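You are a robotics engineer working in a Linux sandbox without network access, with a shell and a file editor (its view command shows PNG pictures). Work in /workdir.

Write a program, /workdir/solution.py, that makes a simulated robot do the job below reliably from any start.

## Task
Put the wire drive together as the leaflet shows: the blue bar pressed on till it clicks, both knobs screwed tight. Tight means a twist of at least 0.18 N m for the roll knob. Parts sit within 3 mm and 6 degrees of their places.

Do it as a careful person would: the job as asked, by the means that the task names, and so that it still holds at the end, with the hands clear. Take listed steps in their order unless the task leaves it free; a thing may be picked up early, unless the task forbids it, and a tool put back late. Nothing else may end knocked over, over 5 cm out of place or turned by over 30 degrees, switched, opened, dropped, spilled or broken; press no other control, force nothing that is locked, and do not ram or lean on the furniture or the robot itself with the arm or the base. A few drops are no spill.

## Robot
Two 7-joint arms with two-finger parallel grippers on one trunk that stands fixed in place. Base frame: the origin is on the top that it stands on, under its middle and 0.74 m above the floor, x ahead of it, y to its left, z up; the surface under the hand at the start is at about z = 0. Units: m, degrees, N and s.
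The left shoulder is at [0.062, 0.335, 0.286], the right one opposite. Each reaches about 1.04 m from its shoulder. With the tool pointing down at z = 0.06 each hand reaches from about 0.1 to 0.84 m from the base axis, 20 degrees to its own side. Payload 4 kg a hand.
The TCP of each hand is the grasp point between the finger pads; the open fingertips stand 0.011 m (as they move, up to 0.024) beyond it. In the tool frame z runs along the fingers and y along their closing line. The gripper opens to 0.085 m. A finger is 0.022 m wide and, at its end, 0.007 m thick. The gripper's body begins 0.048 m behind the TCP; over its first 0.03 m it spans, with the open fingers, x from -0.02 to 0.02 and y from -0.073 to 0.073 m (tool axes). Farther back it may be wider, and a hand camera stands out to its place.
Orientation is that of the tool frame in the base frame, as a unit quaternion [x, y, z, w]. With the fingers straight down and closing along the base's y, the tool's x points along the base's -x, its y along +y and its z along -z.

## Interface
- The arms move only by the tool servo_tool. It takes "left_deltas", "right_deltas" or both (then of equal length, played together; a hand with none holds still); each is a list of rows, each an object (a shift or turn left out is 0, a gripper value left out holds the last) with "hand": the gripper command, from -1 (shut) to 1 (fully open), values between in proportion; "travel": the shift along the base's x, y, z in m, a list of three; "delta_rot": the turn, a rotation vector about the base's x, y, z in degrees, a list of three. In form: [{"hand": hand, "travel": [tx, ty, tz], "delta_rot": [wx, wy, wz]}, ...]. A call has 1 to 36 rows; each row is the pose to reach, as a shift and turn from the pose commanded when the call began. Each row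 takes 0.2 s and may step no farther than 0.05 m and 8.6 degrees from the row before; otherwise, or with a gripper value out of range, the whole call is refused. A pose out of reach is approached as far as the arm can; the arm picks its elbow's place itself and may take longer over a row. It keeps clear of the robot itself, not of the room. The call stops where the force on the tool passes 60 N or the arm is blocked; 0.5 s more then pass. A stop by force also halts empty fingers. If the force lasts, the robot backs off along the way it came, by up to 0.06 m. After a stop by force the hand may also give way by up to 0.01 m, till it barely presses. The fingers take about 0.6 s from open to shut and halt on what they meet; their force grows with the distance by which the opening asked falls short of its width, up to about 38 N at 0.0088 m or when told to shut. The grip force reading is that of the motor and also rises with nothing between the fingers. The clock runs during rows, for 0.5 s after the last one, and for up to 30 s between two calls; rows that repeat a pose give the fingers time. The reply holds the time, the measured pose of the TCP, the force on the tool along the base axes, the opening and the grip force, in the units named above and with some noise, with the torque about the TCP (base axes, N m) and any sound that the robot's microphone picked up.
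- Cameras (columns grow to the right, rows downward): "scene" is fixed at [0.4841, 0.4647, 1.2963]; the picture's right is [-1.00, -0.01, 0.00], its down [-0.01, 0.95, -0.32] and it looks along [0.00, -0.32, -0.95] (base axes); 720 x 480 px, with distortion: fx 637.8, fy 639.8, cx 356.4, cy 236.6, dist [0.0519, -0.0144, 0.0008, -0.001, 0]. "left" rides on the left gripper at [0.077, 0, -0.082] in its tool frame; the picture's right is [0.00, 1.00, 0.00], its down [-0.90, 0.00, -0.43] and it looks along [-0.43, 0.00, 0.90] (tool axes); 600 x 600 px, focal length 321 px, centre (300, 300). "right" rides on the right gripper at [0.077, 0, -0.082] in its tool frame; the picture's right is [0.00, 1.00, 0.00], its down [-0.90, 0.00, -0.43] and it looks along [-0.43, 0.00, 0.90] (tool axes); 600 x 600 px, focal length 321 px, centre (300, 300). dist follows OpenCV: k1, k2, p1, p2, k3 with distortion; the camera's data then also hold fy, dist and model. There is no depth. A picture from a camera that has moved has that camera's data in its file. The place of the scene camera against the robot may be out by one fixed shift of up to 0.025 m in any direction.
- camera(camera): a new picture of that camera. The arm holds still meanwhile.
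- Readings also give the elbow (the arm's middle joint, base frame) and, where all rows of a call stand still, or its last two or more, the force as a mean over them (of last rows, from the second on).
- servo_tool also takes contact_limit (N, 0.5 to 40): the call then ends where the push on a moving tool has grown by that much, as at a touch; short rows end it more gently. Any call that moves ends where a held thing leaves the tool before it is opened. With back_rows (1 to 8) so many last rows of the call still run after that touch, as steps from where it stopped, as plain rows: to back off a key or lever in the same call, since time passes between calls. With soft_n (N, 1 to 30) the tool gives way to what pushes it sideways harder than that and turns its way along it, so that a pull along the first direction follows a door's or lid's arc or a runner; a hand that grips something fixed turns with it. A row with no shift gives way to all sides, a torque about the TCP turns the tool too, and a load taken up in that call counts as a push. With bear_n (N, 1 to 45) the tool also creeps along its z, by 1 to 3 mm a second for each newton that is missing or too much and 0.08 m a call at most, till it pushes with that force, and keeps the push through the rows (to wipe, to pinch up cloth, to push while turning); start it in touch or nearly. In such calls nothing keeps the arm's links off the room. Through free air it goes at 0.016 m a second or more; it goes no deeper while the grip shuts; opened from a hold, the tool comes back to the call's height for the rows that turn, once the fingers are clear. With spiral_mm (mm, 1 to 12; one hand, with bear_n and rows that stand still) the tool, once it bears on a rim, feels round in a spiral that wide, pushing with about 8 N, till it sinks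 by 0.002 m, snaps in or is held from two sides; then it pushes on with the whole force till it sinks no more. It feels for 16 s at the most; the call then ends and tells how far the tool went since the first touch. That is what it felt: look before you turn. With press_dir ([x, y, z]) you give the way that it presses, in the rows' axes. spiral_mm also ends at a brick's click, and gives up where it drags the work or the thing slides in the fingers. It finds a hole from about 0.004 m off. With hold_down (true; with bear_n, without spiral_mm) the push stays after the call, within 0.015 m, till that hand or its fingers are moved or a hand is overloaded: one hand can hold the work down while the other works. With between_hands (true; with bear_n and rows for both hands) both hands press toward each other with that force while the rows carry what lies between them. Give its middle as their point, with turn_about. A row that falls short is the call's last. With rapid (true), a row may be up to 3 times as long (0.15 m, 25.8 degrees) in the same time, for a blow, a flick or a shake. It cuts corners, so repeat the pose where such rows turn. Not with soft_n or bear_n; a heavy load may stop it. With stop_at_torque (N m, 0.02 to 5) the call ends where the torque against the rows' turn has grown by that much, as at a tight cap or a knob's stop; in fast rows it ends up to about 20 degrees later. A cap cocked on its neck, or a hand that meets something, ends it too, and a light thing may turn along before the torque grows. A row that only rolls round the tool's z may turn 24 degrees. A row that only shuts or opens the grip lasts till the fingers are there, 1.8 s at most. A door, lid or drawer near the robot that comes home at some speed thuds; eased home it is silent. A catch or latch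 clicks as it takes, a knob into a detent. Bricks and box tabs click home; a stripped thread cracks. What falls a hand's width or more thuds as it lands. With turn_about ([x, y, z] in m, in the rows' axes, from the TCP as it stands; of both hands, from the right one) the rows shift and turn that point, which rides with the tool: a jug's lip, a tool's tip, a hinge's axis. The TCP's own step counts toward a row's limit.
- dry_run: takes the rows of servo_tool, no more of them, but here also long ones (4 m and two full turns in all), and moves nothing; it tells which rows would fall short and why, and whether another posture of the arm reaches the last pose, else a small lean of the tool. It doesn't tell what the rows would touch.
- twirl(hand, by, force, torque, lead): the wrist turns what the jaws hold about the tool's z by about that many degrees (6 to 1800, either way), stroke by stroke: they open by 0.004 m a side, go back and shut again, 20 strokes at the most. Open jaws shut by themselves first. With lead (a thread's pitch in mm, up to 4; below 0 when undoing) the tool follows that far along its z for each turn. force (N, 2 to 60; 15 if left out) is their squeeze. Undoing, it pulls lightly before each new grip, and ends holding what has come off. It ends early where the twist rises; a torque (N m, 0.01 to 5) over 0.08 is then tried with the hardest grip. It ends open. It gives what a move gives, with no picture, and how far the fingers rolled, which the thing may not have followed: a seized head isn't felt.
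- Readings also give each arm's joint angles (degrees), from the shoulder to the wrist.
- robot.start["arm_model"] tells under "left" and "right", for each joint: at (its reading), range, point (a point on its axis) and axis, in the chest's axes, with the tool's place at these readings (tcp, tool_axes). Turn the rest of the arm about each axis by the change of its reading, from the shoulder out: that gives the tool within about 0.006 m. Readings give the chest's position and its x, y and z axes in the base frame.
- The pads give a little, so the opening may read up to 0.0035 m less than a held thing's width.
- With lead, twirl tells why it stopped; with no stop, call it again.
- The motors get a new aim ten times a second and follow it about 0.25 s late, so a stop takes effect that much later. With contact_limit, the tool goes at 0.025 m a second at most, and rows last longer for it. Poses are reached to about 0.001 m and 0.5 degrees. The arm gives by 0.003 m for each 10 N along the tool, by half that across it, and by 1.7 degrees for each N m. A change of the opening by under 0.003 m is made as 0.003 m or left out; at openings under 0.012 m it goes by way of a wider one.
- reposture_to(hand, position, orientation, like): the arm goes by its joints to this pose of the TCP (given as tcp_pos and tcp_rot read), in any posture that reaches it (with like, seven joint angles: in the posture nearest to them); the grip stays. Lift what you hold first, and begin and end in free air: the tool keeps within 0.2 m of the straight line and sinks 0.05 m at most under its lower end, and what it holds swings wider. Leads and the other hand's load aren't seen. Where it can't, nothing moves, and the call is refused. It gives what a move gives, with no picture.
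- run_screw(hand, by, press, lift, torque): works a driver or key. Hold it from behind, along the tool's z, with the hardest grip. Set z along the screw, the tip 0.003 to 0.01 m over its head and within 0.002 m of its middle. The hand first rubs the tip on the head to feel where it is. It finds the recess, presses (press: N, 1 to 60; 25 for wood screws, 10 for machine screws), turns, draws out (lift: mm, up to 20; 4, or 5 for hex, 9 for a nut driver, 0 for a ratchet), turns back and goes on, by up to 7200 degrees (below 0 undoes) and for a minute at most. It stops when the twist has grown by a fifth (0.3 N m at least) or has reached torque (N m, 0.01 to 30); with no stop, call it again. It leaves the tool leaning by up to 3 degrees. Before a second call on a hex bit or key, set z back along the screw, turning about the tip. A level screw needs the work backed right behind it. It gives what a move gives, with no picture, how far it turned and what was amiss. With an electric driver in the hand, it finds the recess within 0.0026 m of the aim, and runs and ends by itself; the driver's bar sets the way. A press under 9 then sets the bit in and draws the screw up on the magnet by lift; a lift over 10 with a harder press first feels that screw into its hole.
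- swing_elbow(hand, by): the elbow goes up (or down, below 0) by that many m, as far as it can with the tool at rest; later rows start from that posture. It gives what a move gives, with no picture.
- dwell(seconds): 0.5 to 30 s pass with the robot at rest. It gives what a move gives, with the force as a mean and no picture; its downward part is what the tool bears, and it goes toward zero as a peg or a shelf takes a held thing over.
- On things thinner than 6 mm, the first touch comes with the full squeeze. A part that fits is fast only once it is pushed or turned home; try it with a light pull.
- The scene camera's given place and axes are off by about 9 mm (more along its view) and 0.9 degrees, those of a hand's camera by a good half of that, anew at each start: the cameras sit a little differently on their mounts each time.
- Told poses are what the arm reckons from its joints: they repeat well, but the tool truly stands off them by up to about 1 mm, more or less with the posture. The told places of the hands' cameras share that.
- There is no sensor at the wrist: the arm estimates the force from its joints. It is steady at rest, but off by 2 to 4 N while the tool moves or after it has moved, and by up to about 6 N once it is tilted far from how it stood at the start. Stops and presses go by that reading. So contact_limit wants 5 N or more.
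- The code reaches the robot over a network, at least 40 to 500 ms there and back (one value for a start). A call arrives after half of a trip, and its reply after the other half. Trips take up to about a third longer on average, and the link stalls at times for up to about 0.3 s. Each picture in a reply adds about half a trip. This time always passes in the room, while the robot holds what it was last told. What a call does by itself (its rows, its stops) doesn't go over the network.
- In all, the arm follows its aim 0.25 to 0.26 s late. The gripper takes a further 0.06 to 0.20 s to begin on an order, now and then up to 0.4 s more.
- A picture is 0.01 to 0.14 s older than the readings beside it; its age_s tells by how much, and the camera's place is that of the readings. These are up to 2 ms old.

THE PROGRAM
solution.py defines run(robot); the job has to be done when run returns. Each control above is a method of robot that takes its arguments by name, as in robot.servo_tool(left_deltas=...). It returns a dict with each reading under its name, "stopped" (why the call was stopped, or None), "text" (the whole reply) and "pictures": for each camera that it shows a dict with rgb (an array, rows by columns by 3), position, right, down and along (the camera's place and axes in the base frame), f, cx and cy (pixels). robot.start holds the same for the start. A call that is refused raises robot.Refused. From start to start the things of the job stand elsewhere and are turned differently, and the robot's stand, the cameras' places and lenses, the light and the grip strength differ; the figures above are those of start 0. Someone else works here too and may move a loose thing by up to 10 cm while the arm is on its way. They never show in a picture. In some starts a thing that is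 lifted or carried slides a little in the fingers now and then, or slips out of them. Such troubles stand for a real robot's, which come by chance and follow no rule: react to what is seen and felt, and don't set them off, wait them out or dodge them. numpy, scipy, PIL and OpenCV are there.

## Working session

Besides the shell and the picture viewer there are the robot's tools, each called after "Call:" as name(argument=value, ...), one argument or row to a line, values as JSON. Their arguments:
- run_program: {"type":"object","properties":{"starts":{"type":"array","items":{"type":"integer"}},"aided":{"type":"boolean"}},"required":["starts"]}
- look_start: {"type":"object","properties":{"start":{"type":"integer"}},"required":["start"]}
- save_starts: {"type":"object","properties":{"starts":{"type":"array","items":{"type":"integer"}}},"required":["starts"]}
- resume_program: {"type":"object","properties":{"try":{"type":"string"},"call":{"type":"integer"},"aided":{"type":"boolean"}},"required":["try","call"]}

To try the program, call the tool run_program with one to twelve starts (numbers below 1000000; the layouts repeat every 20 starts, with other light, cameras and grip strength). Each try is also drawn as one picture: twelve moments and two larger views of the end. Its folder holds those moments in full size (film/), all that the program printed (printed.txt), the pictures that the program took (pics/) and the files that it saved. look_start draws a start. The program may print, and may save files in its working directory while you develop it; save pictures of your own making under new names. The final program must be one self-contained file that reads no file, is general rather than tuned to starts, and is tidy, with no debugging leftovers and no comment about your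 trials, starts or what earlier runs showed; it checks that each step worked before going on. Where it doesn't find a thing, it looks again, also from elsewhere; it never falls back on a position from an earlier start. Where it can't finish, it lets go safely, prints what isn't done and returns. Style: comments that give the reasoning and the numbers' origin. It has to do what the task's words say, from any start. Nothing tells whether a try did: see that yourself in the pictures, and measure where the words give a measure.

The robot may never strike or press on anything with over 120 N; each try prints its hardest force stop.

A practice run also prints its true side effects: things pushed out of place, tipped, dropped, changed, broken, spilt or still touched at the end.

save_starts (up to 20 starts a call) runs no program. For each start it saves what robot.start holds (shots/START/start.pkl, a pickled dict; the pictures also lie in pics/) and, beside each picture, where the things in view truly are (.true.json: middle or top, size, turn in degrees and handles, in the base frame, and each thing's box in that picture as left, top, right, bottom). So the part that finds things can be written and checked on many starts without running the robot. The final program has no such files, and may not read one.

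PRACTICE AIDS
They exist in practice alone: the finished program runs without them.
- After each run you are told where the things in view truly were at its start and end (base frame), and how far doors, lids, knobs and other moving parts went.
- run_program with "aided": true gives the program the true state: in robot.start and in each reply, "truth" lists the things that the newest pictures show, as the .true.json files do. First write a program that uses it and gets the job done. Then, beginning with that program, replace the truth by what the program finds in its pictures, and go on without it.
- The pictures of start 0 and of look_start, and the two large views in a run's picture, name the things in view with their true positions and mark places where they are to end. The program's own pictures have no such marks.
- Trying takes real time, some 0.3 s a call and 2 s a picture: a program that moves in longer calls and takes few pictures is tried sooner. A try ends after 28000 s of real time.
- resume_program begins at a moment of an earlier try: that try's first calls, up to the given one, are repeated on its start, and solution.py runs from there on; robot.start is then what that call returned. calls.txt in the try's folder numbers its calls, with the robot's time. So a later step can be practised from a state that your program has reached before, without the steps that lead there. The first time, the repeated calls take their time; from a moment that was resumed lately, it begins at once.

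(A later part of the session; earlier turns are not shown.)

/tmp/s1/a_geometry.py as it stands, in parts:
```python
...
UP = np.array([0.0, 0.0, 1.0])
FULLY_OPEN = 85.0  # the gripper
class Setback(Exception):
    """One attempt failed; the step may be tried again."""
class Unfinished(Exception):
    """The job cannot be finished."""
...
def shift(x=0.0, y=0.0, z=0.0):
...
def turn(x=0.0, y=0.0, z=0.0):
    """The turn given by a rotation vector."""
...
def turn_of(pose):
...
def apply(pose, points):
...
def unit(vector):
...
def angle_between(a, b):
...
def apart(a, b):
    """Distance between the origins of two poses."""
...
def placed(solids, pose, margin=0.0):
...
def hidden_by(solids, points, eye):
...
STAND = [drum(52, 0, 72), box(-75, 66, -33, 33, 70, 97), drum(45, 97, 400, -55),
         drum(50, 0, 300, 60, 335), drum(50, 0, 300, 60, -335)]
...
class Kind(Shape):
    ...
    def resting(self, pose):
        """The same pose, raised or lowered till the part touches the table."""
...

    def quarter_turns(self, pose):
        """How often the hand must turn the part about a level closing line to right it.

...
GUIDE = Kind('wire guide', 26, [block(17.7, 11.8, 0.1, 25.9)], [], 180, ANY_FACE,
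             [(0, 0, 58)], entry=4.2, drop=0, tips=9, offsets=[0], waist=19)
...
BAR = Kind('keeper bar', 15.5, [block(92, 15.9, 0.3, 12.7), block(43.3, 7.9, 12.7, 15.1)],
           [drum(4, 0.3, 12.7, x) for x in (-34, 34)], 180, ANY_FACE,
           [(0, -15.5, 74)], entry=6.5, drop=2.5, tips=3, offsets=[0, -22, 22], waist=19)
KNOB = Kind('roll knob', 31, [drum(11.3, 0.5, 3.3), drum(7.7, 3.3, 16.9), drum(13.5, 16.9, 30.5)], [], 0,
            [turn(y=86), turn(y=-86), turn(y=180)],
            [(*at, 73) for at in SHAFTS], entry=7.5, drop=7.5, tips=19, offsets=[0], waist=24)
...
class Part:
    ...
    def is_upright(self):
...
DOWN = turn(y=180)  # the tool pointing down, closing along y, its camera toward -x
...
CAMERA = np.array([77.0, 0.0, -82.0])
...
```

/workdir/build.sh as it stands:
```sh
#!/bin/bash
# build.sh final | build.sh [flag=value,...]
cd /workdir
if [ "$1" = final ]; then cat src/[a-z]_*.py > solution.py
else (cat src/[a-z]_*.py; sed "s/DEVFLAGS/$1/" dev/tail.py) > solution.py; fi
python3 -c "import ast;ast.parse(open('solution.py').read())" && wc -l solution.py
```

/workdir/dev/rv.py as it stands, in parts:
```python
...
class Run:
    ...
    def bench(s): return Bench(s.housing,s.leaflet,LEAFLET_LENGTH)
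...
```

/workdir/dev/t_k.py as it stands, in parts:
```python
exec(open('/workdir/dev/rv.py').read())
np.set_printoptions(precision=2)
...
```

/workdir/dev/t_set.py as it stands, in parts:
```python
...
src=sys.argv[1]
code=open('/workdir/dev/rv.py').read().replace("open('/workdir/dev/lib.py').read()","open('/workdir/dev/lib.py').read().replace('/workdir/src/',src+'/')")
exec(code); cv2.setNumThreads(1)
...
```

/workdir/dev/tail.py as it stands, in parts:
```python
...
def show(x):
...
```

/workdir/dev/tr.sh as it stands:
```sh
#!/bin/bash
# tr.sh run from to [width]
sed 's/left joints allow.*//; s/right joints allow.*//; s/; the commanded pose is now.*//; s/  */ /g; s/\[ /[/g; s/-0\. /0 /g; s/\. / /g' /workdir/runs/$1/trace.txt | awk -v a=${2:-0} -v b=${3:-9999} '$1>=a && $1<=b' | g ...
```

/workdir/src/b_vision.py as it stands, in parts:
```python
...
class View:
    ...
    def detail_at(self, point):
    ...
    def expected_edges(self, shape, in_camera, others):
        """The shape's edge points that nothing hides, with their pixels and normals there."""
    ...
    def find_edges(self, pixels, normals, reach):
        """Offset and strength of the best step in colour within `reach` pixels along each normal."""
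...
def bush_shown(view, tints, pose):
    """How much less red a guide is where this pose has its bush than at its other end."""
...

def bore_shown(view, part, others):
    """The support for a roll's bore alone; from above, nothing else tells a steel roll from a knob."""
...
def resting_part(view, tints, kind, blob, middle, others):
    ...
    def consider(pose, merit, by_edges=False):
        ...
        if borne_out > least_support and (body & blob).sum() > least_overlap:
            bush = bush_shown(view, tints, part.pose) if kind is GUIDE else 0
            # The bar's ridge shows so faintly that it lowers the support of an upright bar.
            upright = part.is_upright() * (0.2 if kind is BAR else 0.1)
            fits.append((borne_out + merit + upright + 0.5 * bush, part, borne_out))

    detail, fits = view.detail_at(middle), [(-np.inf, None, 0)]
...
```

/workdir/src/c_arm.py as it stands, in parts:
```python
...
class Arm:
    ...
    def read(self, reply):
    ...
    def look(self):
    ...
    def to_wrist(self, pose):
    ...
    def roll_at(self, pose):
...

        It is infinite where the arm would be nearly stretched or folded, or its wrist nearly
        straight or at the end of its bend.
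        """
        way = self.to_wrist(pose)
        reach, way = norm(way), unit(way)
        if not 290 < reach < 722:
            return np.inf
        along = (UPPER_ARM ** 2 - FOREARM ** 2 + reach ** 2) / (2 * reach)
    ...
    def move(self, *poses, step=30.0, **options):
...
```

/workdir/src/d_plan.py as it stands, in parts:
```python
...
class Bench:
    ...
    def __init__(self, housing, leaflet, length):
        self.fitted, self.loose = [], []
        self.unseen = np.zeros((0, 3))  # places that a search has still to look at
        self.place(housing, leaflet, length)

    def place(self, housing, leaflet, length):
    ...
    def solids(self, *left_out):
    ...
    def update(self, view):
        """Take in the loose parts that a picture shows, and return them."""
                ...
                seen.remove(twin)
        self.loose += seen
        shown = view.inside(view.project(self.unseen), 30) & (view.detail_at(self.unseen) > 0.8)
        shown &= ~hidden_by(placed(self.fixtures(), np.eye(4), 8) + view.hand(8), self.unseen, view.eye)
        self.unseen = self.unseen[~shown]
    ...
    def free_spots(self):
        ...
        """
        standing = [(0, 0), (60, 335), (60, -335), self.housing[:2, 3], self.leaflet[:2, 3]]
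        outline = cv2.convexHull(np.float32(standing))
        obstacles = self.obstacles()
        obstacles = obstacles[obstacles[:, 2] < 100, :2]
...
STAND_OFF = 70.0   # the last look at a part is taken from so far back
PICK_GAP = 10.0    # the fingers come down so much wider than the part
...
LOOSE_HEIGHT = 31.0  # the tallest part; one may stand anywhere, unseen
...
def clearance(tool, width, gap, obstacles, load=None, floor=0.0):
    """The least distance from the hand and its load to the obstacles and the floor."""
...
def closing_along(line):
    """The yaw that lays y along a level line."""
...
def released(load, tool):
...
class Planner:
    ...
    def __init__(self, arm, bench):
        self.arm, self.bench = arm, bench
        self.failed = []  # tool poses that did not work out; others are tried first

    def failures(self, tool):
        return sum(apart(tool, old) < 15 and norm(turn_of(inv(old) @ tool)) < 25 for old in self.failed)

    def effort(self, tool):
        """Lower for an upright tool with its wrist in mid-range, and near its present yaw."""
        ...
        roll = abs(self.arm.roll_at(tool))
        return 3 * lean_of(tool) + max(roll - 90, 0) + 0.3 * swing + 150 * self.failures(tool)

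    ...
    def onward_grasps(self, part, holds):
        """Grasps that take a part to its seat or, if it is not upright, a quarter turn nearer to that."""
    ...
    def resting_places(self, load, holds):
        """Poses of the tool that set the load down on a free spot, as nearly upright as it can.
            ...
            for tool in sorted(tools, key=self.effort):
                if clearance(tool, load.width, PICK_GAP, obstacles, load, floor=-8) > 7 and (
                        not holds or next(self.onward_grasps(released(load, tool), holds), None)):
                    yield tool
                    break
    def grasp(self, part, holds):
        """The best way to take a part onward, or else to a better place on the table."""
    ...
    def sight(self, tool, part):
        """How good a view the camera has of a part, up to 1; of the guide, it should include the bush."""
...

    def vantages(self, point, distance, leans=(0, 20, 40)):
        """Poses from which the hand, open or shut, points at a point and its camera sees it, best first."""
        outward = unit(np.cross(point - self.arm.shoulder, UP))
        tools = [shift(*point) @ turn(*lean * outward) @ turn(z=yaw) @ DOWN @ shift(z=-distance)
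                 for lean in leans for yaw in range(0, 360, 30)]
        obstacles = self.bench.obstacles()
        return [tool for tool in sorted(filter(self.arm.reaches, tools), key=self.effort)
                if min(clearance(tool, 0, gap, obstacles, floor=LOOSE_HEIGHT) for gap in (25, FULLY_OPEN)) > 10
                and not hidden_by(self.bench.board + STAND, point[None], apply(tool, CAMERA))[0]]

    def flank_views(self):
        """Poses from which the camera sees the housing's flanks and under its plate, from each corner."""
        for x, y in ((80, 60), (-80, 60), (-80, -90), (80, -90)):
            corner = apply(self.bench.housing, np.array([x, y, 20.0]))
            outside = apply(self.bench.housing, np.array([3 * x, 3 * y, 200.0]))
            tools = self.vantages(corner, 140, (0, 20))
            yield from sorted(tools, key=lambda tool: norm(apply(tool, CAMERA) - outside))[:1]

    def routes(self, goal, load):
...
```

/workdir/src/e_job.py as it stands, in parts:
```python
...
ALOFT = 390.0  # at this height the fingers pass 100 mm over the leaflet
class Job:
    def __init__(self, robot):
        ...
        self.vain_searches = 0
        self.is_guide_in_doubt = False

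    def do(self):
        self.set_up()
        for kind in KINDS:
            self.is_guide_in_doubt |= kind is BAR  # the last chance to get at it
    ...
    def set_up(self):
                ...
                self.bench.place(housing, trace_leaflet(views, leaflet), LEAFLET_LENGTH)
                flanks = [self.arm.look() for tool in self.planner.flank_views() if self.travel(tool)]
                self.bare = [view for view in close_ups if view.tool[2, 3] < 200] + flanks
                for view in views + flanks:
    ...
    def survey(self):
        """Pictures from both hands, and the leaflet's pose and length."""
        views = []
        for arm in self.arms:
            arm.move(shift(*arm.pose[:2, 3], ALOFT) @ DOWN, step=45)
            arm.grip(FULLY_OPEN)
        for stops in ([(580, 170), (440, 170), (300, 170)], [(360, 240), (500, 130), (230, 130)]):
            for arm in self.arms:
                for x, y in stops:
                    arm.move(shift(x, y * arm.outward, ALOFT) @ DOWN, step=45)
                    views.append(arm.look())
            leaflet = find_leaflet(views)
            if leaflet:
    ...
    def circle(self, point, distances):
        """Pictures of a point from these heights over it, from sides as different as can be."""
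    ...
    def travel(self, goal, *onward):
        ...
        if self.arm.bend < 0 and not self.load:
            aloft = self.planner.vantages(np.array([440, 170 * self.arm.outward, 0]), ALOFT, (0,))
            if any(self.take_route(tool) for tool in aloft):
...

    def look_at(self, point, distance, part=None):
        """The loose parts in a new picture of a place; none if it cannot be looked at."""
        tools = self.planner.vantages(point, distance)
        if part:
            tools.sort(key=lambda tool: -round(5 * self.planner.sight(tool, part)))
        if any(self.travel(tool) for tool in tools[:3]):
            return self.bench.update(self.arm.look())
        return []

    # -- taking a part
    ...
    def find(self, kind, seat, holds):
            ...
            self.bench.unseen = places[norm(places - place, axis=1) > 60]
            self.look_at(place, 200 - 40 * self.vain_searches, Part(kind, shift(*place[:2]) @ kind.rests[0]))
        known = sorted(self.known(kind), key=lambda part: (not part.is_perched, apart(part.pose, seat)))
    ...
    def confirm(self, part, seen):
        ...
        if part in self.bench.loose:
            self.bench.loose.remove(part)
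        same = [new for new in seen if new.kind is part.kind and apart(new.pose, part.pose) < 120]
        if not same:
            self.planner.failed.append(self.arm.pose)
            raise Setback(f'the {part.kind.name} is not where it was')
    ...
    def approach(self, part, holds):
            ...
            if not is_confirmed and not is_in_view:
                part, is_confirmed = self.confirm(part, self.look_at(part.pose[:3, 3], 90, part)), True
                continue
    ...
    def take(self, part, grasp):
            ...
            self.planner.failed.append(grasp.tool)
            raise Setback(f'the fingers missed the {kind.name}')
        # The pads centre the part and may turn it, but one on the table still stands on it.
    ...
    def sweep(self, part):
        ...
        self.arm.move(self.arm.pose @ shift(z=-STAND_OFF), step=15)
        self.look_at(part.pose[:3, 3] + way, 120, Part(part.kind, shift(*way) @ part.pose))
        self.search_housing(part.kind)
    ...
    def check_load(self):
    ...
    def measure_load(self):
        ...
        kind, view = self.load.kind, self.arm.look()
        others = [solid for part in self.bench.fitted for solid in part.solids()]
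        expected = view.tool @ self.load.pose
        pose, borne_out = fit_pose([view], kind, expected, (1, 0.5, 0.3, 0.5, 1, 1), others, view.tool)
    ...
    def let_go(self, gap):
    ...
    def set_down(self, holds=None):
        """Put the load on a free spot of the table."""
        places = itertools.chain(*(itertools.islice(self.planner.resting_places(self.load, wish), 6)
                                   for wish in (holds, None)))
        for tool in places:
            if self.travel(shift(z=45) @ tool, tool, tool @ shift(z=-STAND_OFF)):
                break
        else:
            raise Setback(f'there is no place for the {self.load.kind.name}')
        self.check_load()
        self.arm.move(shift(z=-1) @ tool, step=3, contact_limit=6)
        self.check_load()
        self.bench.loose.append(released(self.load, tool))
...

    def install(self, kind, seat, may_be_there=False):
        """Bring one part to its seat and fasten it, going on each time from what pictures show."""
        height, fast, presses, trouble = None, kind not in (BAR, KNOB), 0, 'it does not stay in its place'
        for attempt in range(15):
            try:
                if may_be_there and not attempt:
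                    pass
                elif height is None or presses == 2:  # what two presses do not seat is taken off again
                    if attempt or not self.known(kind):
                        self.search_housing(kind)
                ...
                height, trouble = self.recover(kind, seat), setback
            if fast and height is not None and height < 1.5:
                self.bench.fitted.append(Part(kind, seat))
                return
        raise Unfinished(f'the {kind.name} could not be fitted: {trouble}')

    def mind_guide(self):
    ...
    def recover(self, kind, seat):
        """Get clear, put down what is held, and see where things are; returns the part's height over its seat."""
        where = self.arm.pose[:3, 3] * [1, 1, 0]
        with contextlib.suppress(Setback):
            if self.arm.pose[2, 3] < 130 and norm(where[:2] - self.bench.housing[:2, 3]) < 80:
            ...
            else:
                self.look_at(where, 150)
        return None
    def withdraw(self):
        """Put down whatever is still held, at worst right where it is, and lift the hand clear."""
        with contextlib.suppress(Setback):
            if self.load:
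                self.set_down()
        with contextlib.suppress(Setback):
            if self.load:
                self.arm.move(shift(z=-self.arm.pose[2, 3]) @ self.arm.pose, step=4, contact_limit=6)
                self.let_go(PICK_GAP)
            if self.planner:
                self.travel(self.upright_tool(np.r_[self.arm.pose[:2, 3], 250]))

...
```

```bash
cd /workdir; cat dev/sub.py; cp -r src /tmp/src_before_ctx; cat > /tmp/e1.py <<'EOF'
import sys; sys.path.insert(0,'/workdir/dev')
def sub(f, a, b):
    p='/workdir/src/'+f; s=open(p).read(); assert s.count(a)==1,(f,a[:60],s.count(a)); open(p,'w').write(s.replace(a,b))
# 1 ridge
sub('b_vision.py','''def bore_shown(''','''def ridge_belied(view, pose, others):
    """Whether a close picture shows a bar's ridge on the other face than this pose has it.

    The ridge's edges make steps of 13 grey levels and more; the flat underside has none over 4.
    """
    facing = unit(apply(inv(pose), view.eye))[2]
    if facing < 0:
        pose = pose @ shift(z=-2.5) @ turn(x=180)  # the body stays where it is
    points, pixels, normals = view.expected_edges(BAR, inv(view.pose) @ pose, others)
    on_ridge = points[:, 2] > 6
    if abs(facing) < 0.3 or on_ridge.sum() < 10 or view.detail_at(pose[:3, 3]) < 1:
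        return False
    strengths = view.find_edges(pixels[on_ridge], normals[on_ridge], 1.75)[1]
    return (np.percentile(strengths, 75) > 8) != (facing > 0)


def bore_shown(''')
sub('b_vision.py','''            bush = bush_shown(view, tints, part.pose) if kind is GUIDE else 0
            # The bar's ridge shows so faintly that it lowers the support of an upright bar.
            upright = part.is_upright() * (0.2 if kind is BAR else 0.1)
            fits.append((borne_out + merit + upright + 0.5 * bush, part, borne_out))
''','''            if kind is GUIDE:
                merit += 0.5 * bush_shown(view, tints, part.pose)
            if kind is BAR:  # its ridge shows so faintly that it lowers the support of an upright bar
                merit += 0.1 * part.is_upright() - 0.4 * ridge_belied(view, part.pose, others)
            fits.append((borne_out + merit + 0.1 * part.is_upright(), part, borne_out))
''')
# 2 vantages
sub('d_plan.py','''    def vantages(self, point, distance, leans=(0, 20, 40)):
        """Poses from which the hand, open or shut, points at a point and its camera sees it, best first."""
        outward = unit(np.cross(point - self.arm.shoulder, UP))
        tools = [shift(*point) @ turn(*lean * outward) @ turn(z=yaw) @ DOWN @ shift(z=-distance)
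                 for lean in leans for yaw in range(0, 360, 30)]
        obstacles = self.bench.obstacles()
        return [tool for tool in sorted(filter(self.arm.reaches, tools), key=self.effort)
                if min(clearance(tool, 0, gap, obstacles, floor=LOOSE_HEIGHT) for gap in (25, FULLY_OPEN)) > 10
                and not hidden_by(self.bench.board + STAND, point[None], apply(tool, CAMERA))[0]]

    def flank_views(self):
        """Poses from which the camera sees the housing's flanks and under its plate, from each corner."""
        for x, y in ((80, 60), (-80, 60), (-80, -90), (80, -90)):
            corner = apply(self.bench.housing, np.array([x, y, 20.0]))
            outside = apply(self.bench.housing, np.array([3 * x, 3 * y, 200.0]))
            tools = self.vantages(corner, 140, (0, 20))
            yield from sorted(tools, key=lambda tool: norm(apply(tool, CAMERA) - outside))[:1]
''','''    def vantages(self, point, distances, leans=(0,), rank=lambda tool: 0):
        """Poses from which the hand, open or shut, points at a point and its camera sees it.

        They come by their rank and, within one rank, the nearer and easier ones first.
        """
        axes = apply(closing_along(np.cross(point - self.arm.shoulder, UP)), circle(8))
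        tools = [shift(*point) @ turn(*lean * axis) @ turn(z=yaw) @ DOWN @ shift(z=-distance)
                 for distance in distances for lean in leans for axis in axes[:8 if lean else 1]
                 for yaw in range(0, 360, 30)]
        obstacles = self.bench.obstacles()
        for tool in sorted(filter(self.arm.reaches, tools),
                           key=lambda tool: (rank(tool), self.effort(tool) + 3 * norm(tool[:3, 3] - point))):
            if (min(clearance(tool, 0, gap, obstacles, floor=LOOSE_HEIGHT) for gap in (25, FULLY_OPEN)) > 10
                    and not hidden_by(self.bench.board + STAND, point[None], apply(tool, CAMERA))[0]):
                yield tool

    def flank_views(self, x, y):
        """Poses from which the camera sees two of the housing's flanks and under its plate, at a corner."""
        corner, outside = apply(self.bench.housing, np.array([[x, y, 20], [3 * x, 3 * y, 200]]))
        return self.vantages(corner, [140], (0, 20), lambda tool: norm(apply(tool, CAMERA) - outside) // 30)
''')
sub('e_job.py','''                flanks = [self.arm.look() for tool in self.planner.flank_views() if self.travel(tool)]
''','''                flanks = [view for corner in ((80, 60), (-80, 60), (-80, -90), (80, -90))
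                          for view in self.picture_from(self.planner.flank_views(*corner))]
''')
sub('e_job.py','''        views = []
        for distance in distances:
            tools = self.planner.vantages(point, distance, (0,))
            tools.sort(key=lambda tool: -round(min(
                [90] + [angle_between(tool[:3, 0], view.tool[:3, 0]) for view in views
                        if apart(tool, view.tool) < 20]) / 30))
            if any(self.travel(tool) for tool in tools[:3]):
                views.append(self.arm.look())
        return views
''','''        def sameness(tool):
            return -round(min([90] + [angle_between(tool[:3, 0], view.tool[:3, 0]) for view in views
                                      if apart(tool, view.tool) < 20]) / 30)

        views = []
        for distance in distances:
            views += self.picture_from(self.planner.vantages(point, [distance], rank=sameness))
        return views
''')
sub('e_job.py','''np.array([440, 170 * self.arm.outward, 0]), ALOFT, (0,))''','''np.array([440, 170 * self.arm.outward, 0]), [ALOFT])''')
sub('e_job.py','''    def look_at(self, point, distance, part=None):
        """The loose parts in a new picture of a place; none if it cannot be looked at."""
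        tools = self.planner.vantages(point, distance)
        if part:
            tools.sort(key=lambda tool: -round(5 * self.planner.sight(tool, part)))
        if any(self.travel(tool) for tool in tools[:3]):
            return self.bench.update(self.arm.look())
        return []
''','''    def picture_from(self, tools):
        """One picture from the first of these poses that the arm can get to, or none."""
        return [self.arm.look()] if any(self.travel(tool) for tool in itertools.islice(tools, 6)) else []

    def look_at(self, part, distance):
        """The loose parts in a new picture of a part's place; none if it cannot be looked at."""
        tools = self.planner.vantages(part.pose[:3, 3], [distance, distance + 50], (0, 20, 40),
                                      lambda tool: -round(5 * self.planner.sight(tool, part)))
        return [seen for view in self.picture_from(tools) for seen in self.bench.update(view)]
''')
sub('e_job.py','''            self.look_at(place, 200 - 40 * self.vain_searches, Part(kind, shift(*place[:2]) @ kind.rests[0]))''','''            self.look_at(kind.standing_at(place), 200 - 40 * self.vain_searches)''')
sub('e_job.py','''self.look_at(part.pose[:3, 3], 90, part)''','''self.look_at(part, 90)''')
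sub('e_job.py','''        self.look_at(part.pose[:3, 3] + way, 120, Part(part.kind, shift(*way) @ part.pose))''','''        self.look_at(Part(part.kind, shift(*way) @ part.pose), 120)''')
sub('e_job.py','''        where = self.arm.pose[:3, 3] * [1, 1, 0]
''','''        where = self.arm.pose[:3, 3]
''')
sub('e_job.py','''                self.look_at(where, 150)''','''                self.look_at(kind.standing_at(where), 150)''')
sub('a_geometry.py','''    def quarter_turns(self, pose):''','''    def standing_at(self, point):
        return Part(self, shift(*point[:2]) @ self.rests[0])

    def quarter_turns(self, pose):''')
# 3 staging
sub('c_arm.py','''        It is infinite where the arm would be nearly stretched or folded, or its wrist nearly
        straight or at the end of its bend.
        """
        way = self.to_wrist(pose)
        reach, way = norm(way), unit(way)
        if not 290 < reach < 722:
''','''        It is infinite where the arm would be nearly stretched or folded, or its wrist nearly
        straight, at the end of its bend, or close by the other arm's shoulder.
        """
        way = self.to_wrist(pose)
        reach, beside_other, way = norm(way), np.hypot(way[0], way[1] + 2 * self.shoulder[1]), unit(way)
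        if not 290 < reach < 722 or beside_other < 200:
''')
sub('d_plan.py','''        self.unseen = np.zeros((0, 3))  # places that a search has still to look at
''','''        self.unseen = np.zeros((0, 3))  # places that a search has still to look at
        self.proven = [(0, 0), (60, 335), (60, -335)]  # places where something was seen to stand on the table
''')
sub('d_plan.py','''        self.loose += seen
''','''        self.loose += seen
        self.proven += [part.pose[:2, 3] for part in seen if part.trust > 0.8]
''')
sub('d_plan.py','''        standing = [(0, 0), (60, 335), (60, -335), self.housing[:2, 3], self.leaflet[:2, 3]]
        outline = cv2.convexHull(np.float32(standing))
''','''        outline = cv2.convexHull(np.float32([*self.proven, self.housing[:2, 3], self.leaflet[:2, 3]]))
''')
sub('d_plan.py','''                if clearance(tool, load.width, PICK_GAP, obstacles, load, floor=-8) > 7 and (
                        not holds or next(self.onward_grasps(released(load, tool), holds), None)):
''','''                room = min(clearance(pose, load.width, PICK_GAP, obstacles, load, floor=-8)
                           for pose in (tool, shift(z=45) @ tool, tool @ shift(z=-STAND_OFF)))
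                if room > 7 and (not holds or next(self.onward_grasps(released(load, tool), holds), None)):
''')
sub('d_plan.py','''        self.failed = []  # tool poses that did not work out; others are tried first

    def failures(self, tool):
        return sum(apart(tool, old) < 15 and norm(turn_of(inv(old) @ tool)) < 25 for old in self.failed)
''','''        self.tried = []  # tool poses used for the part at hand; if it takes another go, others come first

    def repeats(self, tool):
        return sum(apart(tool, old) < 15 and norm(turn_of(inv(old) @ tool)) < 25 for old in self.tried)
''')
import re
for f in ('d_plan.py','e_job.py'):
    p='/workdir/src/'+f; s=open(p).read(); s=s.replace('self.failures(','self.repeats(').replace('planner.failed','planner.tried'); open(p,'w').write(s)
sub('e_job.py','''        self.bench.loose.remove(part)
        if arrived:
''','''        self.bench.loose.remove(part)
        self.planner.tried.append(grasp.tool)
        if arrived:
''')
sub('e_job.py','''            self.planner.tried.append(grasp.tool)
            raise Setback(f'the fingers missed''','''            raise Setback(f'the fingers missed''')
sub('e_job.py','''        self.planner.tried.append(tool)  # if it takes a second sweep, that should be another one
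''','''        self.planner.tried.append(tool)
''')
sub('e_job.py','''        """Put the load on a free spot of the table."""
        places = itertools.chain(*(itertools.islice(self.planner.resting_places(self.load, wish), 6)
                                   for wish in (holds, None)))
        for tool in places:
            if self.travel(shift(z=45) @ tool, tool, tool @ shift(z=-STAND_OFF)):
                break
        else:
            raise Setback(f'there is no place for the {self.load.kind.name}')
        self.check_load()
        self.arm.move(shift(z=-1) @ tool, step=3, contact_limit=6)
''','''        """Put the load on a free spot of the table or, if the arm gets to none, right where it is."""
        places = itertools.chain(*(itertools.islice(self.planner.resting_places(self.load, wish), 12)
                                   for wish in (holds, None)))
        try:
            any(self.travel(shift(z=45) @ tool, tool, tool @ shift(z=-STAND_OFF)) for tool in places)
        except Setback:
            if not self.load:
                raise
        self.check_load()
        tool = self.load.kind.resting(self.arm.pose @ self.load.pose) @ inv(self.load.pose)
        self.arm.move(shift(z=-1) @ tool, step=3, contact_limit=6)
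''')
sub('e_job.py','''        """Put down whatever is still held, at worst right where it is, and lift the hand clear."""
        with contextlib.suppress(Setback):
            if self.load:
                self.set_down()
        with contextlib.suppress(Setback):
            if self.load:
                self.arm.move(shift(z=-self.arm.pose[2, 3]) @ self.arm.pose, step=4, contact_limit=6)
                self.let_go(PICK_GAP)
            if self.planner:
''','''        """Put down whatever is still held, and lift the hand clear."""
        with contextlib.suppress(Setback):
            if self.load:
                self.set_down()
        with contextlib.suppress(Setback):
            if self.planner:
''')
sub('e_job.py','''    def install(self, kind, seat, may_be_there=False):
        """Bring one part to its seat and fasten it, going on each time from what pictures show."""
        height, fast, presses, trouble = None, kind not in (BAR, KNOB), 0, 'it does not stay in its place'
        for attempt in range(15):
            try:
                if may_be_there and not attempt:
                    pass
                elif height is None or presses == 2:  # what two presses do not seat is taken off again
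''','''    def install(self, kind, seat, height=None):
        """Bring one part to its seat and fasten it, going on each time from what pictures show.

        `height` is given for a part that already stands in its place, so far over its seat.
        """
        fast, presses, trouble = kind not in (BAR, KNOB), 0, 'it does not stay in its place'
        for attempt in itertools.count():
            if fast and height is not None and height < 1.5:
                break
            if attempt == 15:
                raise Unfinished(f'the {kind.name} could not be fitted: {trouble}')
            try:
                if height is None or presses == 2:  # what two presses do not seat is taken off again
''')
sub('e_job.py','''            if fast and height is not None and height < 1.5:
                self.bench.fitted.append(Part(kind, seat))
                return
        raise Unfinished(f'the {kind.name} could not be fitted: {trouble}')
''','''        self.bench.fitted.append(Part(kind, seat))
        self.planner.tried.clear()
''')
sub('e_job.py','''            self.is_guide_in_doubt = False
            guide = next(part for part in self.bench.fitted if part.kind is GUIDE)
            self.bench.fitted.remove(guide)
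            self.install(GUIDE, guide.pose, may_be_there=True)
''','''            self.is_guide_in_doubt = False
            guide = next(part for part in self.bench.fitted if part.kind is GUIDE)
            self.bench.fitted.remove(guide)
            self.install(GUIDE, guide.pose, self.height_over(GUIDE, guide.pose))
''')
EOF
python3 /tmp/e1.py && ./build.sh ""; cat dev/rv.py dev/t_k.py; ls dev runs | head -120
```

```text
def sub(path, old, new):
    path='/workdir/'+path; s=open(path).read(); assert s.count(old)==1,(path,old,s.count(old)); open(path,'w').write(s.replace(old,new))
def swap(path, start, end, new):
    """replace from the line holding `start` up to (not including) `end`"""
    path='/workdir/'+path; s=open(path).read(); assert s.count(start)==1,(start,s.count(start)); i=s.index(start); j=s.index(end,i+len(start)) if end else len(s); open(path,'w').write(s[:i]+new+s[j:])
2170 solution.py
exec(open('/workdir/dev/lib.py').read())
import os,re,json
np.set_printoptions(precision=1,suppress=True,linewidth=200)
class Run:
    def __init__(s,d):
        d=d if os.path.isdir(d) else glob.glob(f'/workdir/runs/{d}')[0]; s.dir=d
        L=pickle.load(open(d+'/log.pkl','rb')); s.start,s.tape,s.trace=L[:3]
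        fs=sorted((f for f in glob.glob(d+'/pics/*.png') if not os.path.basename(f).startswith('000')),key=lambda f:int(os.path.basename(f).split('_')[0]))
        s.files={i+1:f for (i,t),f in zip([(i,t) for i,t in enumerate(s.tape) if t[0]=='camera'],fs)}
        s.arms={'left':FakeArm(),'right':FakeArm()}
        idx=[int(l[:4]) for l in s.trace if 'housing_in->' in l]; s.close=idx; s.side=s.tape[idx[0]-1][1]['camera']
        if len(L)>3: s.arms[s.side].mount,s.housing,s.leaflet=L[3]
        else:
            f=d+'/cal.pkl'
            if not os.path.exists(f):
                g=[np.array(re.findall(r'-?\d+\.?\d*',l.split('P[')[1].split(']')[0]),float) for l in s.trace if 'housing_in->' in l]
                m,H,_=calibrate([s.view(i) for i in idx],[nudge(x) for x in g])
                l=[l for l in s.trace if 'trace_leaflet->' in l][0]
                pickle.dump((m,H,nudge(np.array(re.findall(r'-?\d+\.?\d*',l.split('P[')[1].split(']')[0]),float))),open(f,'wb'))
            s.arms[s.side].mount,s.housing,s.leaflet=pickle.load(open(f,'rb'))
    def view(s,n):
        name,k,r=s.tape[n-1]; h=k['camera']; a=s.arms[h]; a.side=h; pic=r['pictures'][h]
        r=next(t[2] for t in s.tape[n-1::-1] if h+'_tcp_pos' in t[2])
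        a.pose=shift(*np.array(r[h+'_tcp_pos'])*1e3); a.pose[:3,:3]=Rotation.from_quat(r[h+'_tcp_rot']).as_matrix(); a.opening=r[h+'_grip_width']*1e3
        v=View({**pic,'rgb':cv2.imread(s.files[n])[:,:,::-1]},a); v.n=n; return v
    def bench(s): return Bench(s.housing,s.leaflet,LEAFLET_LENGTH)
def crop(v,pt,half=40,sc=4,things=(),others=()):
    return overlay(v,things,sc,(np.array(pt,float),2*half*sc),others)
exec(open('/workdir/dev/rv.py').read())
np.set_printoptions(precision=2)
_f=fit_pose
def fit_pose(v,k,p,*a,**kw):
    r=_f(v,k,p,*a,**kw); print('   ',k.name,p[:3,3].round(1),'->',r[0][:3,3].round(1),turn_of(r[0]).round(),round(r[1],2),'shown',round(in_sight(v[0],Part(k,r[0]),fix),2)); return r
T=[]
for a in sys.argv[1:]:
    d,ns=a.split(':'); r=Run(d); fix=r.bench().fixtures()
    for n in map(int,ns.split(',')):
        v=r.view(n); print(d,n); P=spot_parts(v,Tints(v,fix),fix); print([(p.kind.name,p.pose[:3,3].round(1)) for p in P])
        T.append(overlay(v,[(p.kind,p.pose) for p in P],1))
mont(T,'pics/t.png',3)
dev:
ba0.py
both.sh
data.py
fit0.py
head0.py
head1.py
head2.py
key.sh
kin.py
lib.py
mkset.py
mont.py
rv.py
set.pkl
show.py
sub.py
t1.py
t2.py
t_b.py
t_bar.py
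t_base.py
t_c.py
t_cal.py
t_chg.py
t_cmp.py
t_col.py
t_dim.py
t_dim2.py
t_edge.py
t_g.py
t_h.py
t_hand.py
t_k.py
t_k2.py
t_leaf.py
t_leaf2.py
t_leaf3.py
t_nw.py
t_ov.py
t_palm.py
t_per.py
t_plan.py
t_plan2.py
t_plan3.py
t_pp.py
t_q.py
t_r.py
t_reg.py
t_score.py
t_seat.py
t_see.py
t_set.py
t_slip.py
t_spot.py
t_spot2.py
t_survey.py
t_tight.py
t_tq.py
t_why.py
tail.py
tr.sh

runs:
002_start4
003_start0
004_start0
005_start0
006_start0
007_start0
008_start0
009_start0
010_start0
011_start0
012_start0
013_start0
013_start1
013_start2
013_start3
013_start4
013_start5
013_start6
013_start7
013_start8
013_start9
014_start10
014_start11
014_start12
014_start13
014_start14
014_start15
014_start16
014_start17
014_start18
014_start19
015_start0
016_start0
016_start12
018_start0
018_start12
018_start7
020_start106
020_start108
020_start109
020_start110
020_start111
020_start113
020_start114
020_start115
020_start116
020_start117
021_start120
021_start121
021_start124
021_start125
022_start200
022_start201
022_start202
022_start203
022_start204
```

```bash
cd /workdir; cat > /tmp/e2.py <<'EOF'
def sub(f, a, b):
    p='/workdir/src/'+f; s=open(p).read(); assert s.count(a)==1,(f,a[:60],s.count(a)); open(p,'w').write(s.replace(a,b))
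sub('e_job.py','''            self.is_guide_in_doubt = False
            guide = next(part for part in self.bench.fitted if part.kind is GUIDE)
            self.bench.fitted.remove(guide)
            self.install(GUIDE, guide.pose, self.height_over(GUIDE, guide.pose))
''','''            guide = next(part for part in self.bench.fitted if part.kind is GUIDE)
            height = self.height_over(GUIDE, guide.pose)
            self.is_guide_in_doubt = False
            self.bench.fitted.remove(guide)
            self.install(GUIDE, guide.pose, height)
''')
sub('e_job.py','''        others = [solid for part in self.bench.fitted for solid in part.solids()]
        others += placed(''','''        others = [solid for part in self.bench.fitted if part.pose is not seat for solid in part.solids()]
        others += placed(''')
EOF
python3 /tmp/e2.py && ./build.sh ""; cat dev/key.sh; dev/key.sh 029_start407 120 345 190
```

```text
2171 solution.py
#!/bin/bash
dev/tr.sh $1 ${2:-0} ${3:-9999} ${4:-140} | grep -E "!!|DROPPED|^ *[0-9]+ (take|approach|install)|height_over|follow-> False|tighten|grasp-> None|Traceback|Error" | sed 's/ q7.*Tz[-0-9.]*//; s/Setback //'
120 approach <wire guide P[299.6 -125.6 13 0 0 139.7] d1.3> 
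124 take <wire guide P[299.6 -125.9 13 0 0 137 ] d1.5> G(T[299.6 -125.9 33 0 0 137 ] w12+10 direct) 
143 height_over-> -0.06  
143 install drive roll P[563 19 67 0 0 0.2] 
143 approach <drive roll P[444.5 105.7 6 0 0 -34.3] d1.4> 
147 take <drive roll P[444.3 105.1 6 0 0 -34 ] d1.4> G(T[446.6 108.4 27.1 0 0 56 ] w36+10 direct) 
153 DROPPED T[534 97.9 113.2 -0.2 0 83.5]
153 !! the drive roll slipped out
156 install wire guide P[529 -0.2 71 0 0 0.2] {'may_be_there': True}
165 height_over-> -0.06  
165 approach <drive roll P[517.7 130.5 18 -83 59.2 83 ] d0.8> 
168 !! the drive roll is not where it was
171 install wire guide P[529 -0.2 71 0 0 0.2] {'may_be_there': True}
180 height_over-> -0.21  
180 approach <drive roll P[514.1 132.2 6 0 0 -17.6] d1.0> 
184 !! the drive roll is not where it was
209 install wire guide P[529 -0.2 71 0 0 0.2] {'may_be_there': True}
218 height_over-> -0.69  
218 approach <drive roll P[182.5 -58.3 6 0 0 22 ] d1.3> 
222 take <drive roll P[183.3 -58.4 6 0 0 22.1] d1.5> G(T[187 -56.9 27.1 0 0 22.1] w36+10 direct) 
241 height_over-> 0.14  
241 install drive roll P[495 18.9 67 0 0 0.2] 
263 approach <drive roll P[511.5 132.2 18 -30.7 86.2 30.7] d0.8> 
266 !! the drive roll is not where it was
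290 install wire guide P[529 -0.2 71 0 0 0.2] {'may_be_there': True}
299 height_over-> -0.35  
299 approach <drive roll P[511.6 131.9 18 -31.2 86 31.2] d0.8> 
302 !! the drive roll is not where it was
326 install wire guide P[529 -0.2 71 0 0 0.2] {'may_be_there': True}
335 height_over-> -0.28  
338 approach <drive roll P[516.2 135.3 18 -97.7 45.3 97.7] d0.7> 
342 !! the drive roll is not where it was
```

```bash
cd /workdir; dev/tr.sh 029_start407 153 185 200 | grep -E "pic|update|look_at"; cat dev/show.py; python3 dev/t_k.py 029_start407:156,168,171,184,266,302 2>&1 | cut -c1-150 | tail -70
```

```text
153 look_at [534 97.9 0 ] 150 
156 update-> [<pressure roll P[527.7 114.1 6 0 0 0 ] d1.2>, <drive roll P[517.7 130.5 18 -83 59.2 83 ] d0.8>] 
165 look_at [517.7 130.5 18 ] 90 <drive roll P[517.7 130.5 18 -83 59.2 83 ] d0.8> 
168 update-> [<pressure roll P[527.9 114.4 6 0 0 4.1] d1.1>] 
168 look_at [517.4 130.1 0 ] 150 
171 update-> [<drive roll P[514.1 132.2 6 0 0 -17.6] d1.0>, <pressure roll P[650.3 -39.8 6 0 0 -3.6] d0.9>] 
184 update-> [<pressure roll P[527.8 114.1 6 0 0 -2.3] d1.1>] 
184 look_at [514.4 136.2 0 ] 150 
exec(open('/workdir/dev/rv.py').read())
# show.py half sc cols run:n:x,y,z ...
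T=[]; R={}; half,sc,cols=map(int,sys.argv[1:4])
for a in sys.argv[4:]:
    d,ns,pt=a.split(':'); r=R.setdefault(d,None) or Run(d); R[d]=r
    for n in map(int,ns.split(',')):
        n=min(k for k in r.files if k>=n); v=r.view(n); fix=r.bench().fixtures(); P=spot_parts(v,Tints(v,fix),fix)
        im=crop(v,[float(x) for x in pt.split(',')],half,sc,[(p.kind,p.pose) for p in P]); cv2.putText(im,f'{d} {n}',(3,14),0,.45,(0,255,255)); T.append(im)
mont(T,'/workdir/pics/t.png',cols)
    pressure roll [529.2 113.4  15. ] -> [528.5 112.5  15. ] [-88.  55.  88.] 0.56 shown 1.0
    pressure roll [527.7 114.    6. ] -> [527.6 114.3   6. ] [ 0. -0.  5.] 0.67 shown 1.0
    pressure roll [537.6 124.6  15. ] -> [537.6 125.4  15. ] [-125.    6.  125.] 0.56 shown 1.0
    roll knob [217.8  10.9  15.5] -> [216.3   9.8  15.5] [ 0.  0. -0.] 0.85 shown 0.84
    roll knob [214.   11.3  13.4] -> [212.7   9.3  13.4] [-15.  85.  16.] 0.53 shown 0.77
    roll knob [212.    8.3  13.4] -> [211.    8.7  13.4] [ 22. -84.  23.] 0.4 shown 0.88
    roll knob [653.1 -99.5  15.5] -> [ 653.8 -100.2   15.5] [-0. -0. -5.] 0.84 shown 0.9
    roll knob [ 653.1 -106.4   13.4] -> [ 654.2 -105.1   13.4] [-74.  61.  79.] 0.38 shown 0.94
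    roll knob [ 654.  -102.6   13.4] -> [ 654.6 -102.9   13.4] [ 77. -59.  82.] 0.46 shown 0.9
    roll knob [ 652.1 -103.1   15.5] -> [ 653.  -102.9   15.5] [   0. -180.    0.] 0.49 shown 0.83
    roll knob [520.3 137.1  15.5] -> [519.6 137.1  15.5] [0. 0. 0.] 0.34 shown 1.0
    roll knob [522.  136.8  13.4] -> [521.8 136.1  13.4] [-105.   29.  113.] 0.47 shown 1.0
    roll knob [520.6 128.8  13.4] -> [521.1 129.5  13.4] [118.  -9. 127.] 0.47 shown 1.0
    roll knob [512.3 135.4  15.5] -> [512.3 135.6  15.5] [  -0. -180.   -0.] 0.36 shown 1.0
[('drive roll', array([514.1, 132.2,   6. ])), ('pressure roll', array([650.3, -39.8,   6. ])), ('roll knob', array([ 653.8, -100.2,   15.5])), ('roll
029_start407 184
    drive roll [517.  133.8   6. ] -> [516.6 133.3   6. ] [ 0. -0.  2.] 0.48 shown 1.0
    drive roll [517.1 132.6  18. ] -> [516.7 132.4  18. ] [-70.  69.  70.] 0.42 shown 1.0
    drive roll [517.5 137.9   6. ] -> [517.4 137.6   6. ] [-0.  0.  2.] 0.5 shown 1.0
    drive roll [516.6 131.6  18. ] -> [516.8 131.8  18. ] [-74.  66.  74.] 0.51 shown 1.0
    pressure roll [541.6 401.4   6. ] -> [541.7 402.3   6. ] [ 0. -0.  0.] 0.14 shown 1.0
    pressure roll [532.  400.8   6. ] -> [531.6 402.2   6. ] [0. 0. 0.] 0.2 shown 1.0
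    pressure roll [527.9 392.6  15. ] -> [527.7 393.5  15. ] [-74.  66.  74.] 0.2 shown 0.56
    pressure roll [528.  113.7   6. ] -> [527.8 114.1   6. ] [ 0.  0. -2.] 0.71 shown 1.0
    pressure roll [527.  111.3  15. ] -> [526.4 110.9  15. ] [-46.  81.  46.] 0.37 shown 1.0
    pressure roll [528.1 113.9   6. ] -> [527.9 114.1   6. ] [ 0.  0. -2.] 0.69 shown 1.0
    pressure roll [532.  111.3  15. ] -> [531.3 110.7  15. ] [-116.   21.  116.] 0.42 shown 1.0
    roll knob [538.9 391.1  13.4] -> [539.6 391.2  13.4] [-10.  86.  11.] 0.22 shown 0.9
    roll knob [542.8 390.1  13.4] -> [544.1 392.1  13.4] [  7. -86.   8.] 0.11 shown 0.83
    roll knob [526.8 112.3  15.5] -> [526.9 112.2  15.5] [ 0. -0. -0.] 0.45 shown 1.0
    roll knob [527.3 119.   13.4] -> [526.7 118.4  13.4] [ 73. -62.  78.] 0.37 shown 1.0
    roll knob [528.9 112.8  15.5] -> [528.6 112.8  15.5] [  -0. -180.   -0.] 0.47 shown 1.0
[('pressure roll', array([527.8, 114.1,   6. ]))]
029_start407 266
    drive roll [514.5 137.6   6. ] -> [513.9 137.9   6. ] [-0. -0. -4.] 0.55 shown 1.0
    drive roll [517.6 132.7  18. ] -> [517.6 132.7  18. ] [-89.  54.  89.] 0.5 shown 1.0
    drive roll [514.3 137.3   6. ] -> [513.9 137.9   6. ] [-0. -0. -4.] 0.53 shown 1.0
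    drive roll [517.6 132.7  18. ] -> [517.6 132.7  18. ] [-89.  54.  89.] 0.5 shown 1.0
    pressure roll [491.8 404.8   6. ] -> [491.1 403.9   6. ] [ 0.  0. -0.] 0.2 shown 1.0
    pressure roll [495.7 394.2  15. ] -> [494.7 394.5  15. ] [-77.  64.  77.] 0.22 shown 1.0
    pressure roll [477. 402.   6.] -> [475.7 403.1   6. ] [-0. -0.  0.] 0.27 shown 1.0
    pressure roll [471.  406.6  15. ] -> [470.6 406.6  15. ] [-10.  90.  10.] 0.59 shown 0.88
    pressure roll [527.4 114.5   6. ] -> [527.8 114.5   6. ] [ 0.  0. -0.] 0.71 shown 1.0
    pressure roll [533.7 110.9  15. ] -> [533.9 110.8  15. ] [-85.  57.  85.] 0.33 shown 1.0
    pressure roll [527.7 114.1   6. ] -> [527.8 114.5   6. ] [ 0.  0. -0.] 0.72 shown 1.0
    pressure roll [536.7 120.8  15. ] -> [537.2 120.6  15. ] [ 1. 90. -1.] 0.6 shown 1.0
    roll knob [492.9 391.5  13.4] -> [493.  392.   13.4] [-5. 86.  5.] 0.26 shown 1.0
    roll knob [492.6 394.6  13.4] -> [493.2 394.4  13.4] [114. -16. 122.] 0.25 shown 1.0
    roll knob [529.8 109.7  15.5] -> [529.8 110.1  15.5] [0. 0. 2.] 0.71 shown 1.0
    roll knob [526.4 114.   13.4] -> [526.7 113.9  13.4] [-26.  83.  28.] 0.37 shown 1.0
    roll knob [524.7 120.7  13.4] -> [524.4 121.   13.4] [ 87. -50.  93.] 0.34 shown 1.0
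    roll knob [528.2 115.8  15.5] -> [528.5 115.7  15.5] [  0. 180.   0.] 0.4 shown 1.0
[('pressure roll', array([527.8, 114.5,   6. ]))]
029_start407 302
    drive roll [672.3 404.2   6. ] -> [672.6 405.6   6. ] [ -0.  -0. -41.] 0.1 shown 0.79
    drive roll [667.9 404.5   6. ] -> [668.  405.5   6. ] [ -0.  -0. -39.] 0.13 shown 0.69
    drive roll [635.7 388.9  18. ] -> [635.6 388.9  18. ] [-110.   30.  110.] 0.15 shown 0.27
    drive roll [520.  135.1   6. ] -> [520.3 134.7   6. ] [-0. -0.  2.] 0.54 shown 1.0
    drive roll [513.8 130.7  18. ] -> [513.9 130.   18. ] [-28.  87.  28.] 0.41 shown 1.0
    drive roll [521.  135.7   6. ] -> [520.3 136.5   6. ] [ 0. -0.  2.] 0.53 shown 1.0
    drive roll [516.9 135.8  18. ] -> [517.  135.5  18. ] [-41.  83.  41.] 0.35 shown 1.0
    pressure roll [676.9 401.2   6. ] -> [677.  402.2   6. ] [-0. -0. -0.] 0.08 shown 0.94
    pressure roll [665.2 379.   15. ] -> [665.4 378.   15. ] [-24.  88.  24.] 0.08 shown 0.94
    pressure roll [659.8 401.3   6. ] -> [660.5 402.    6. ] [-0. -0. -0.] 0.14 shown 0.65
    pressure roll [644.4 393.8  15. ] -> [644.1 394.1  15. ] [-110.   29.  110.] 0.25 shown 0.31
    pressure roll [527.8 113.9   6. ] -> [527.6 114.3   6. ] [-0. -0. -1.] 0.69 shown 1.0
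    pressure roll [526.1 116.3  15. ] -> [526.2 116.1  15. ] [-6. 90.  6.] 0.38 shown 1.0
    pressure roll [527.8 114.5   6. ] -> [527.6 114.4   6. ] [-0.  0.  0.] 0.65 shown 1.0
    pressure roll [528.4 113.6  15. ] -> [528.5 113.5  15. ] [-100.   43.  100.] 0.48 shown 1.0
[('pressure roll', array([527.6, 114.3,   6. ]))]
```

```bash
cd /workdir; python3 dev/show.py 45 3 3 029_start407:156,168,171,184,266,302:518,130,10
```

```text
(no output)
```

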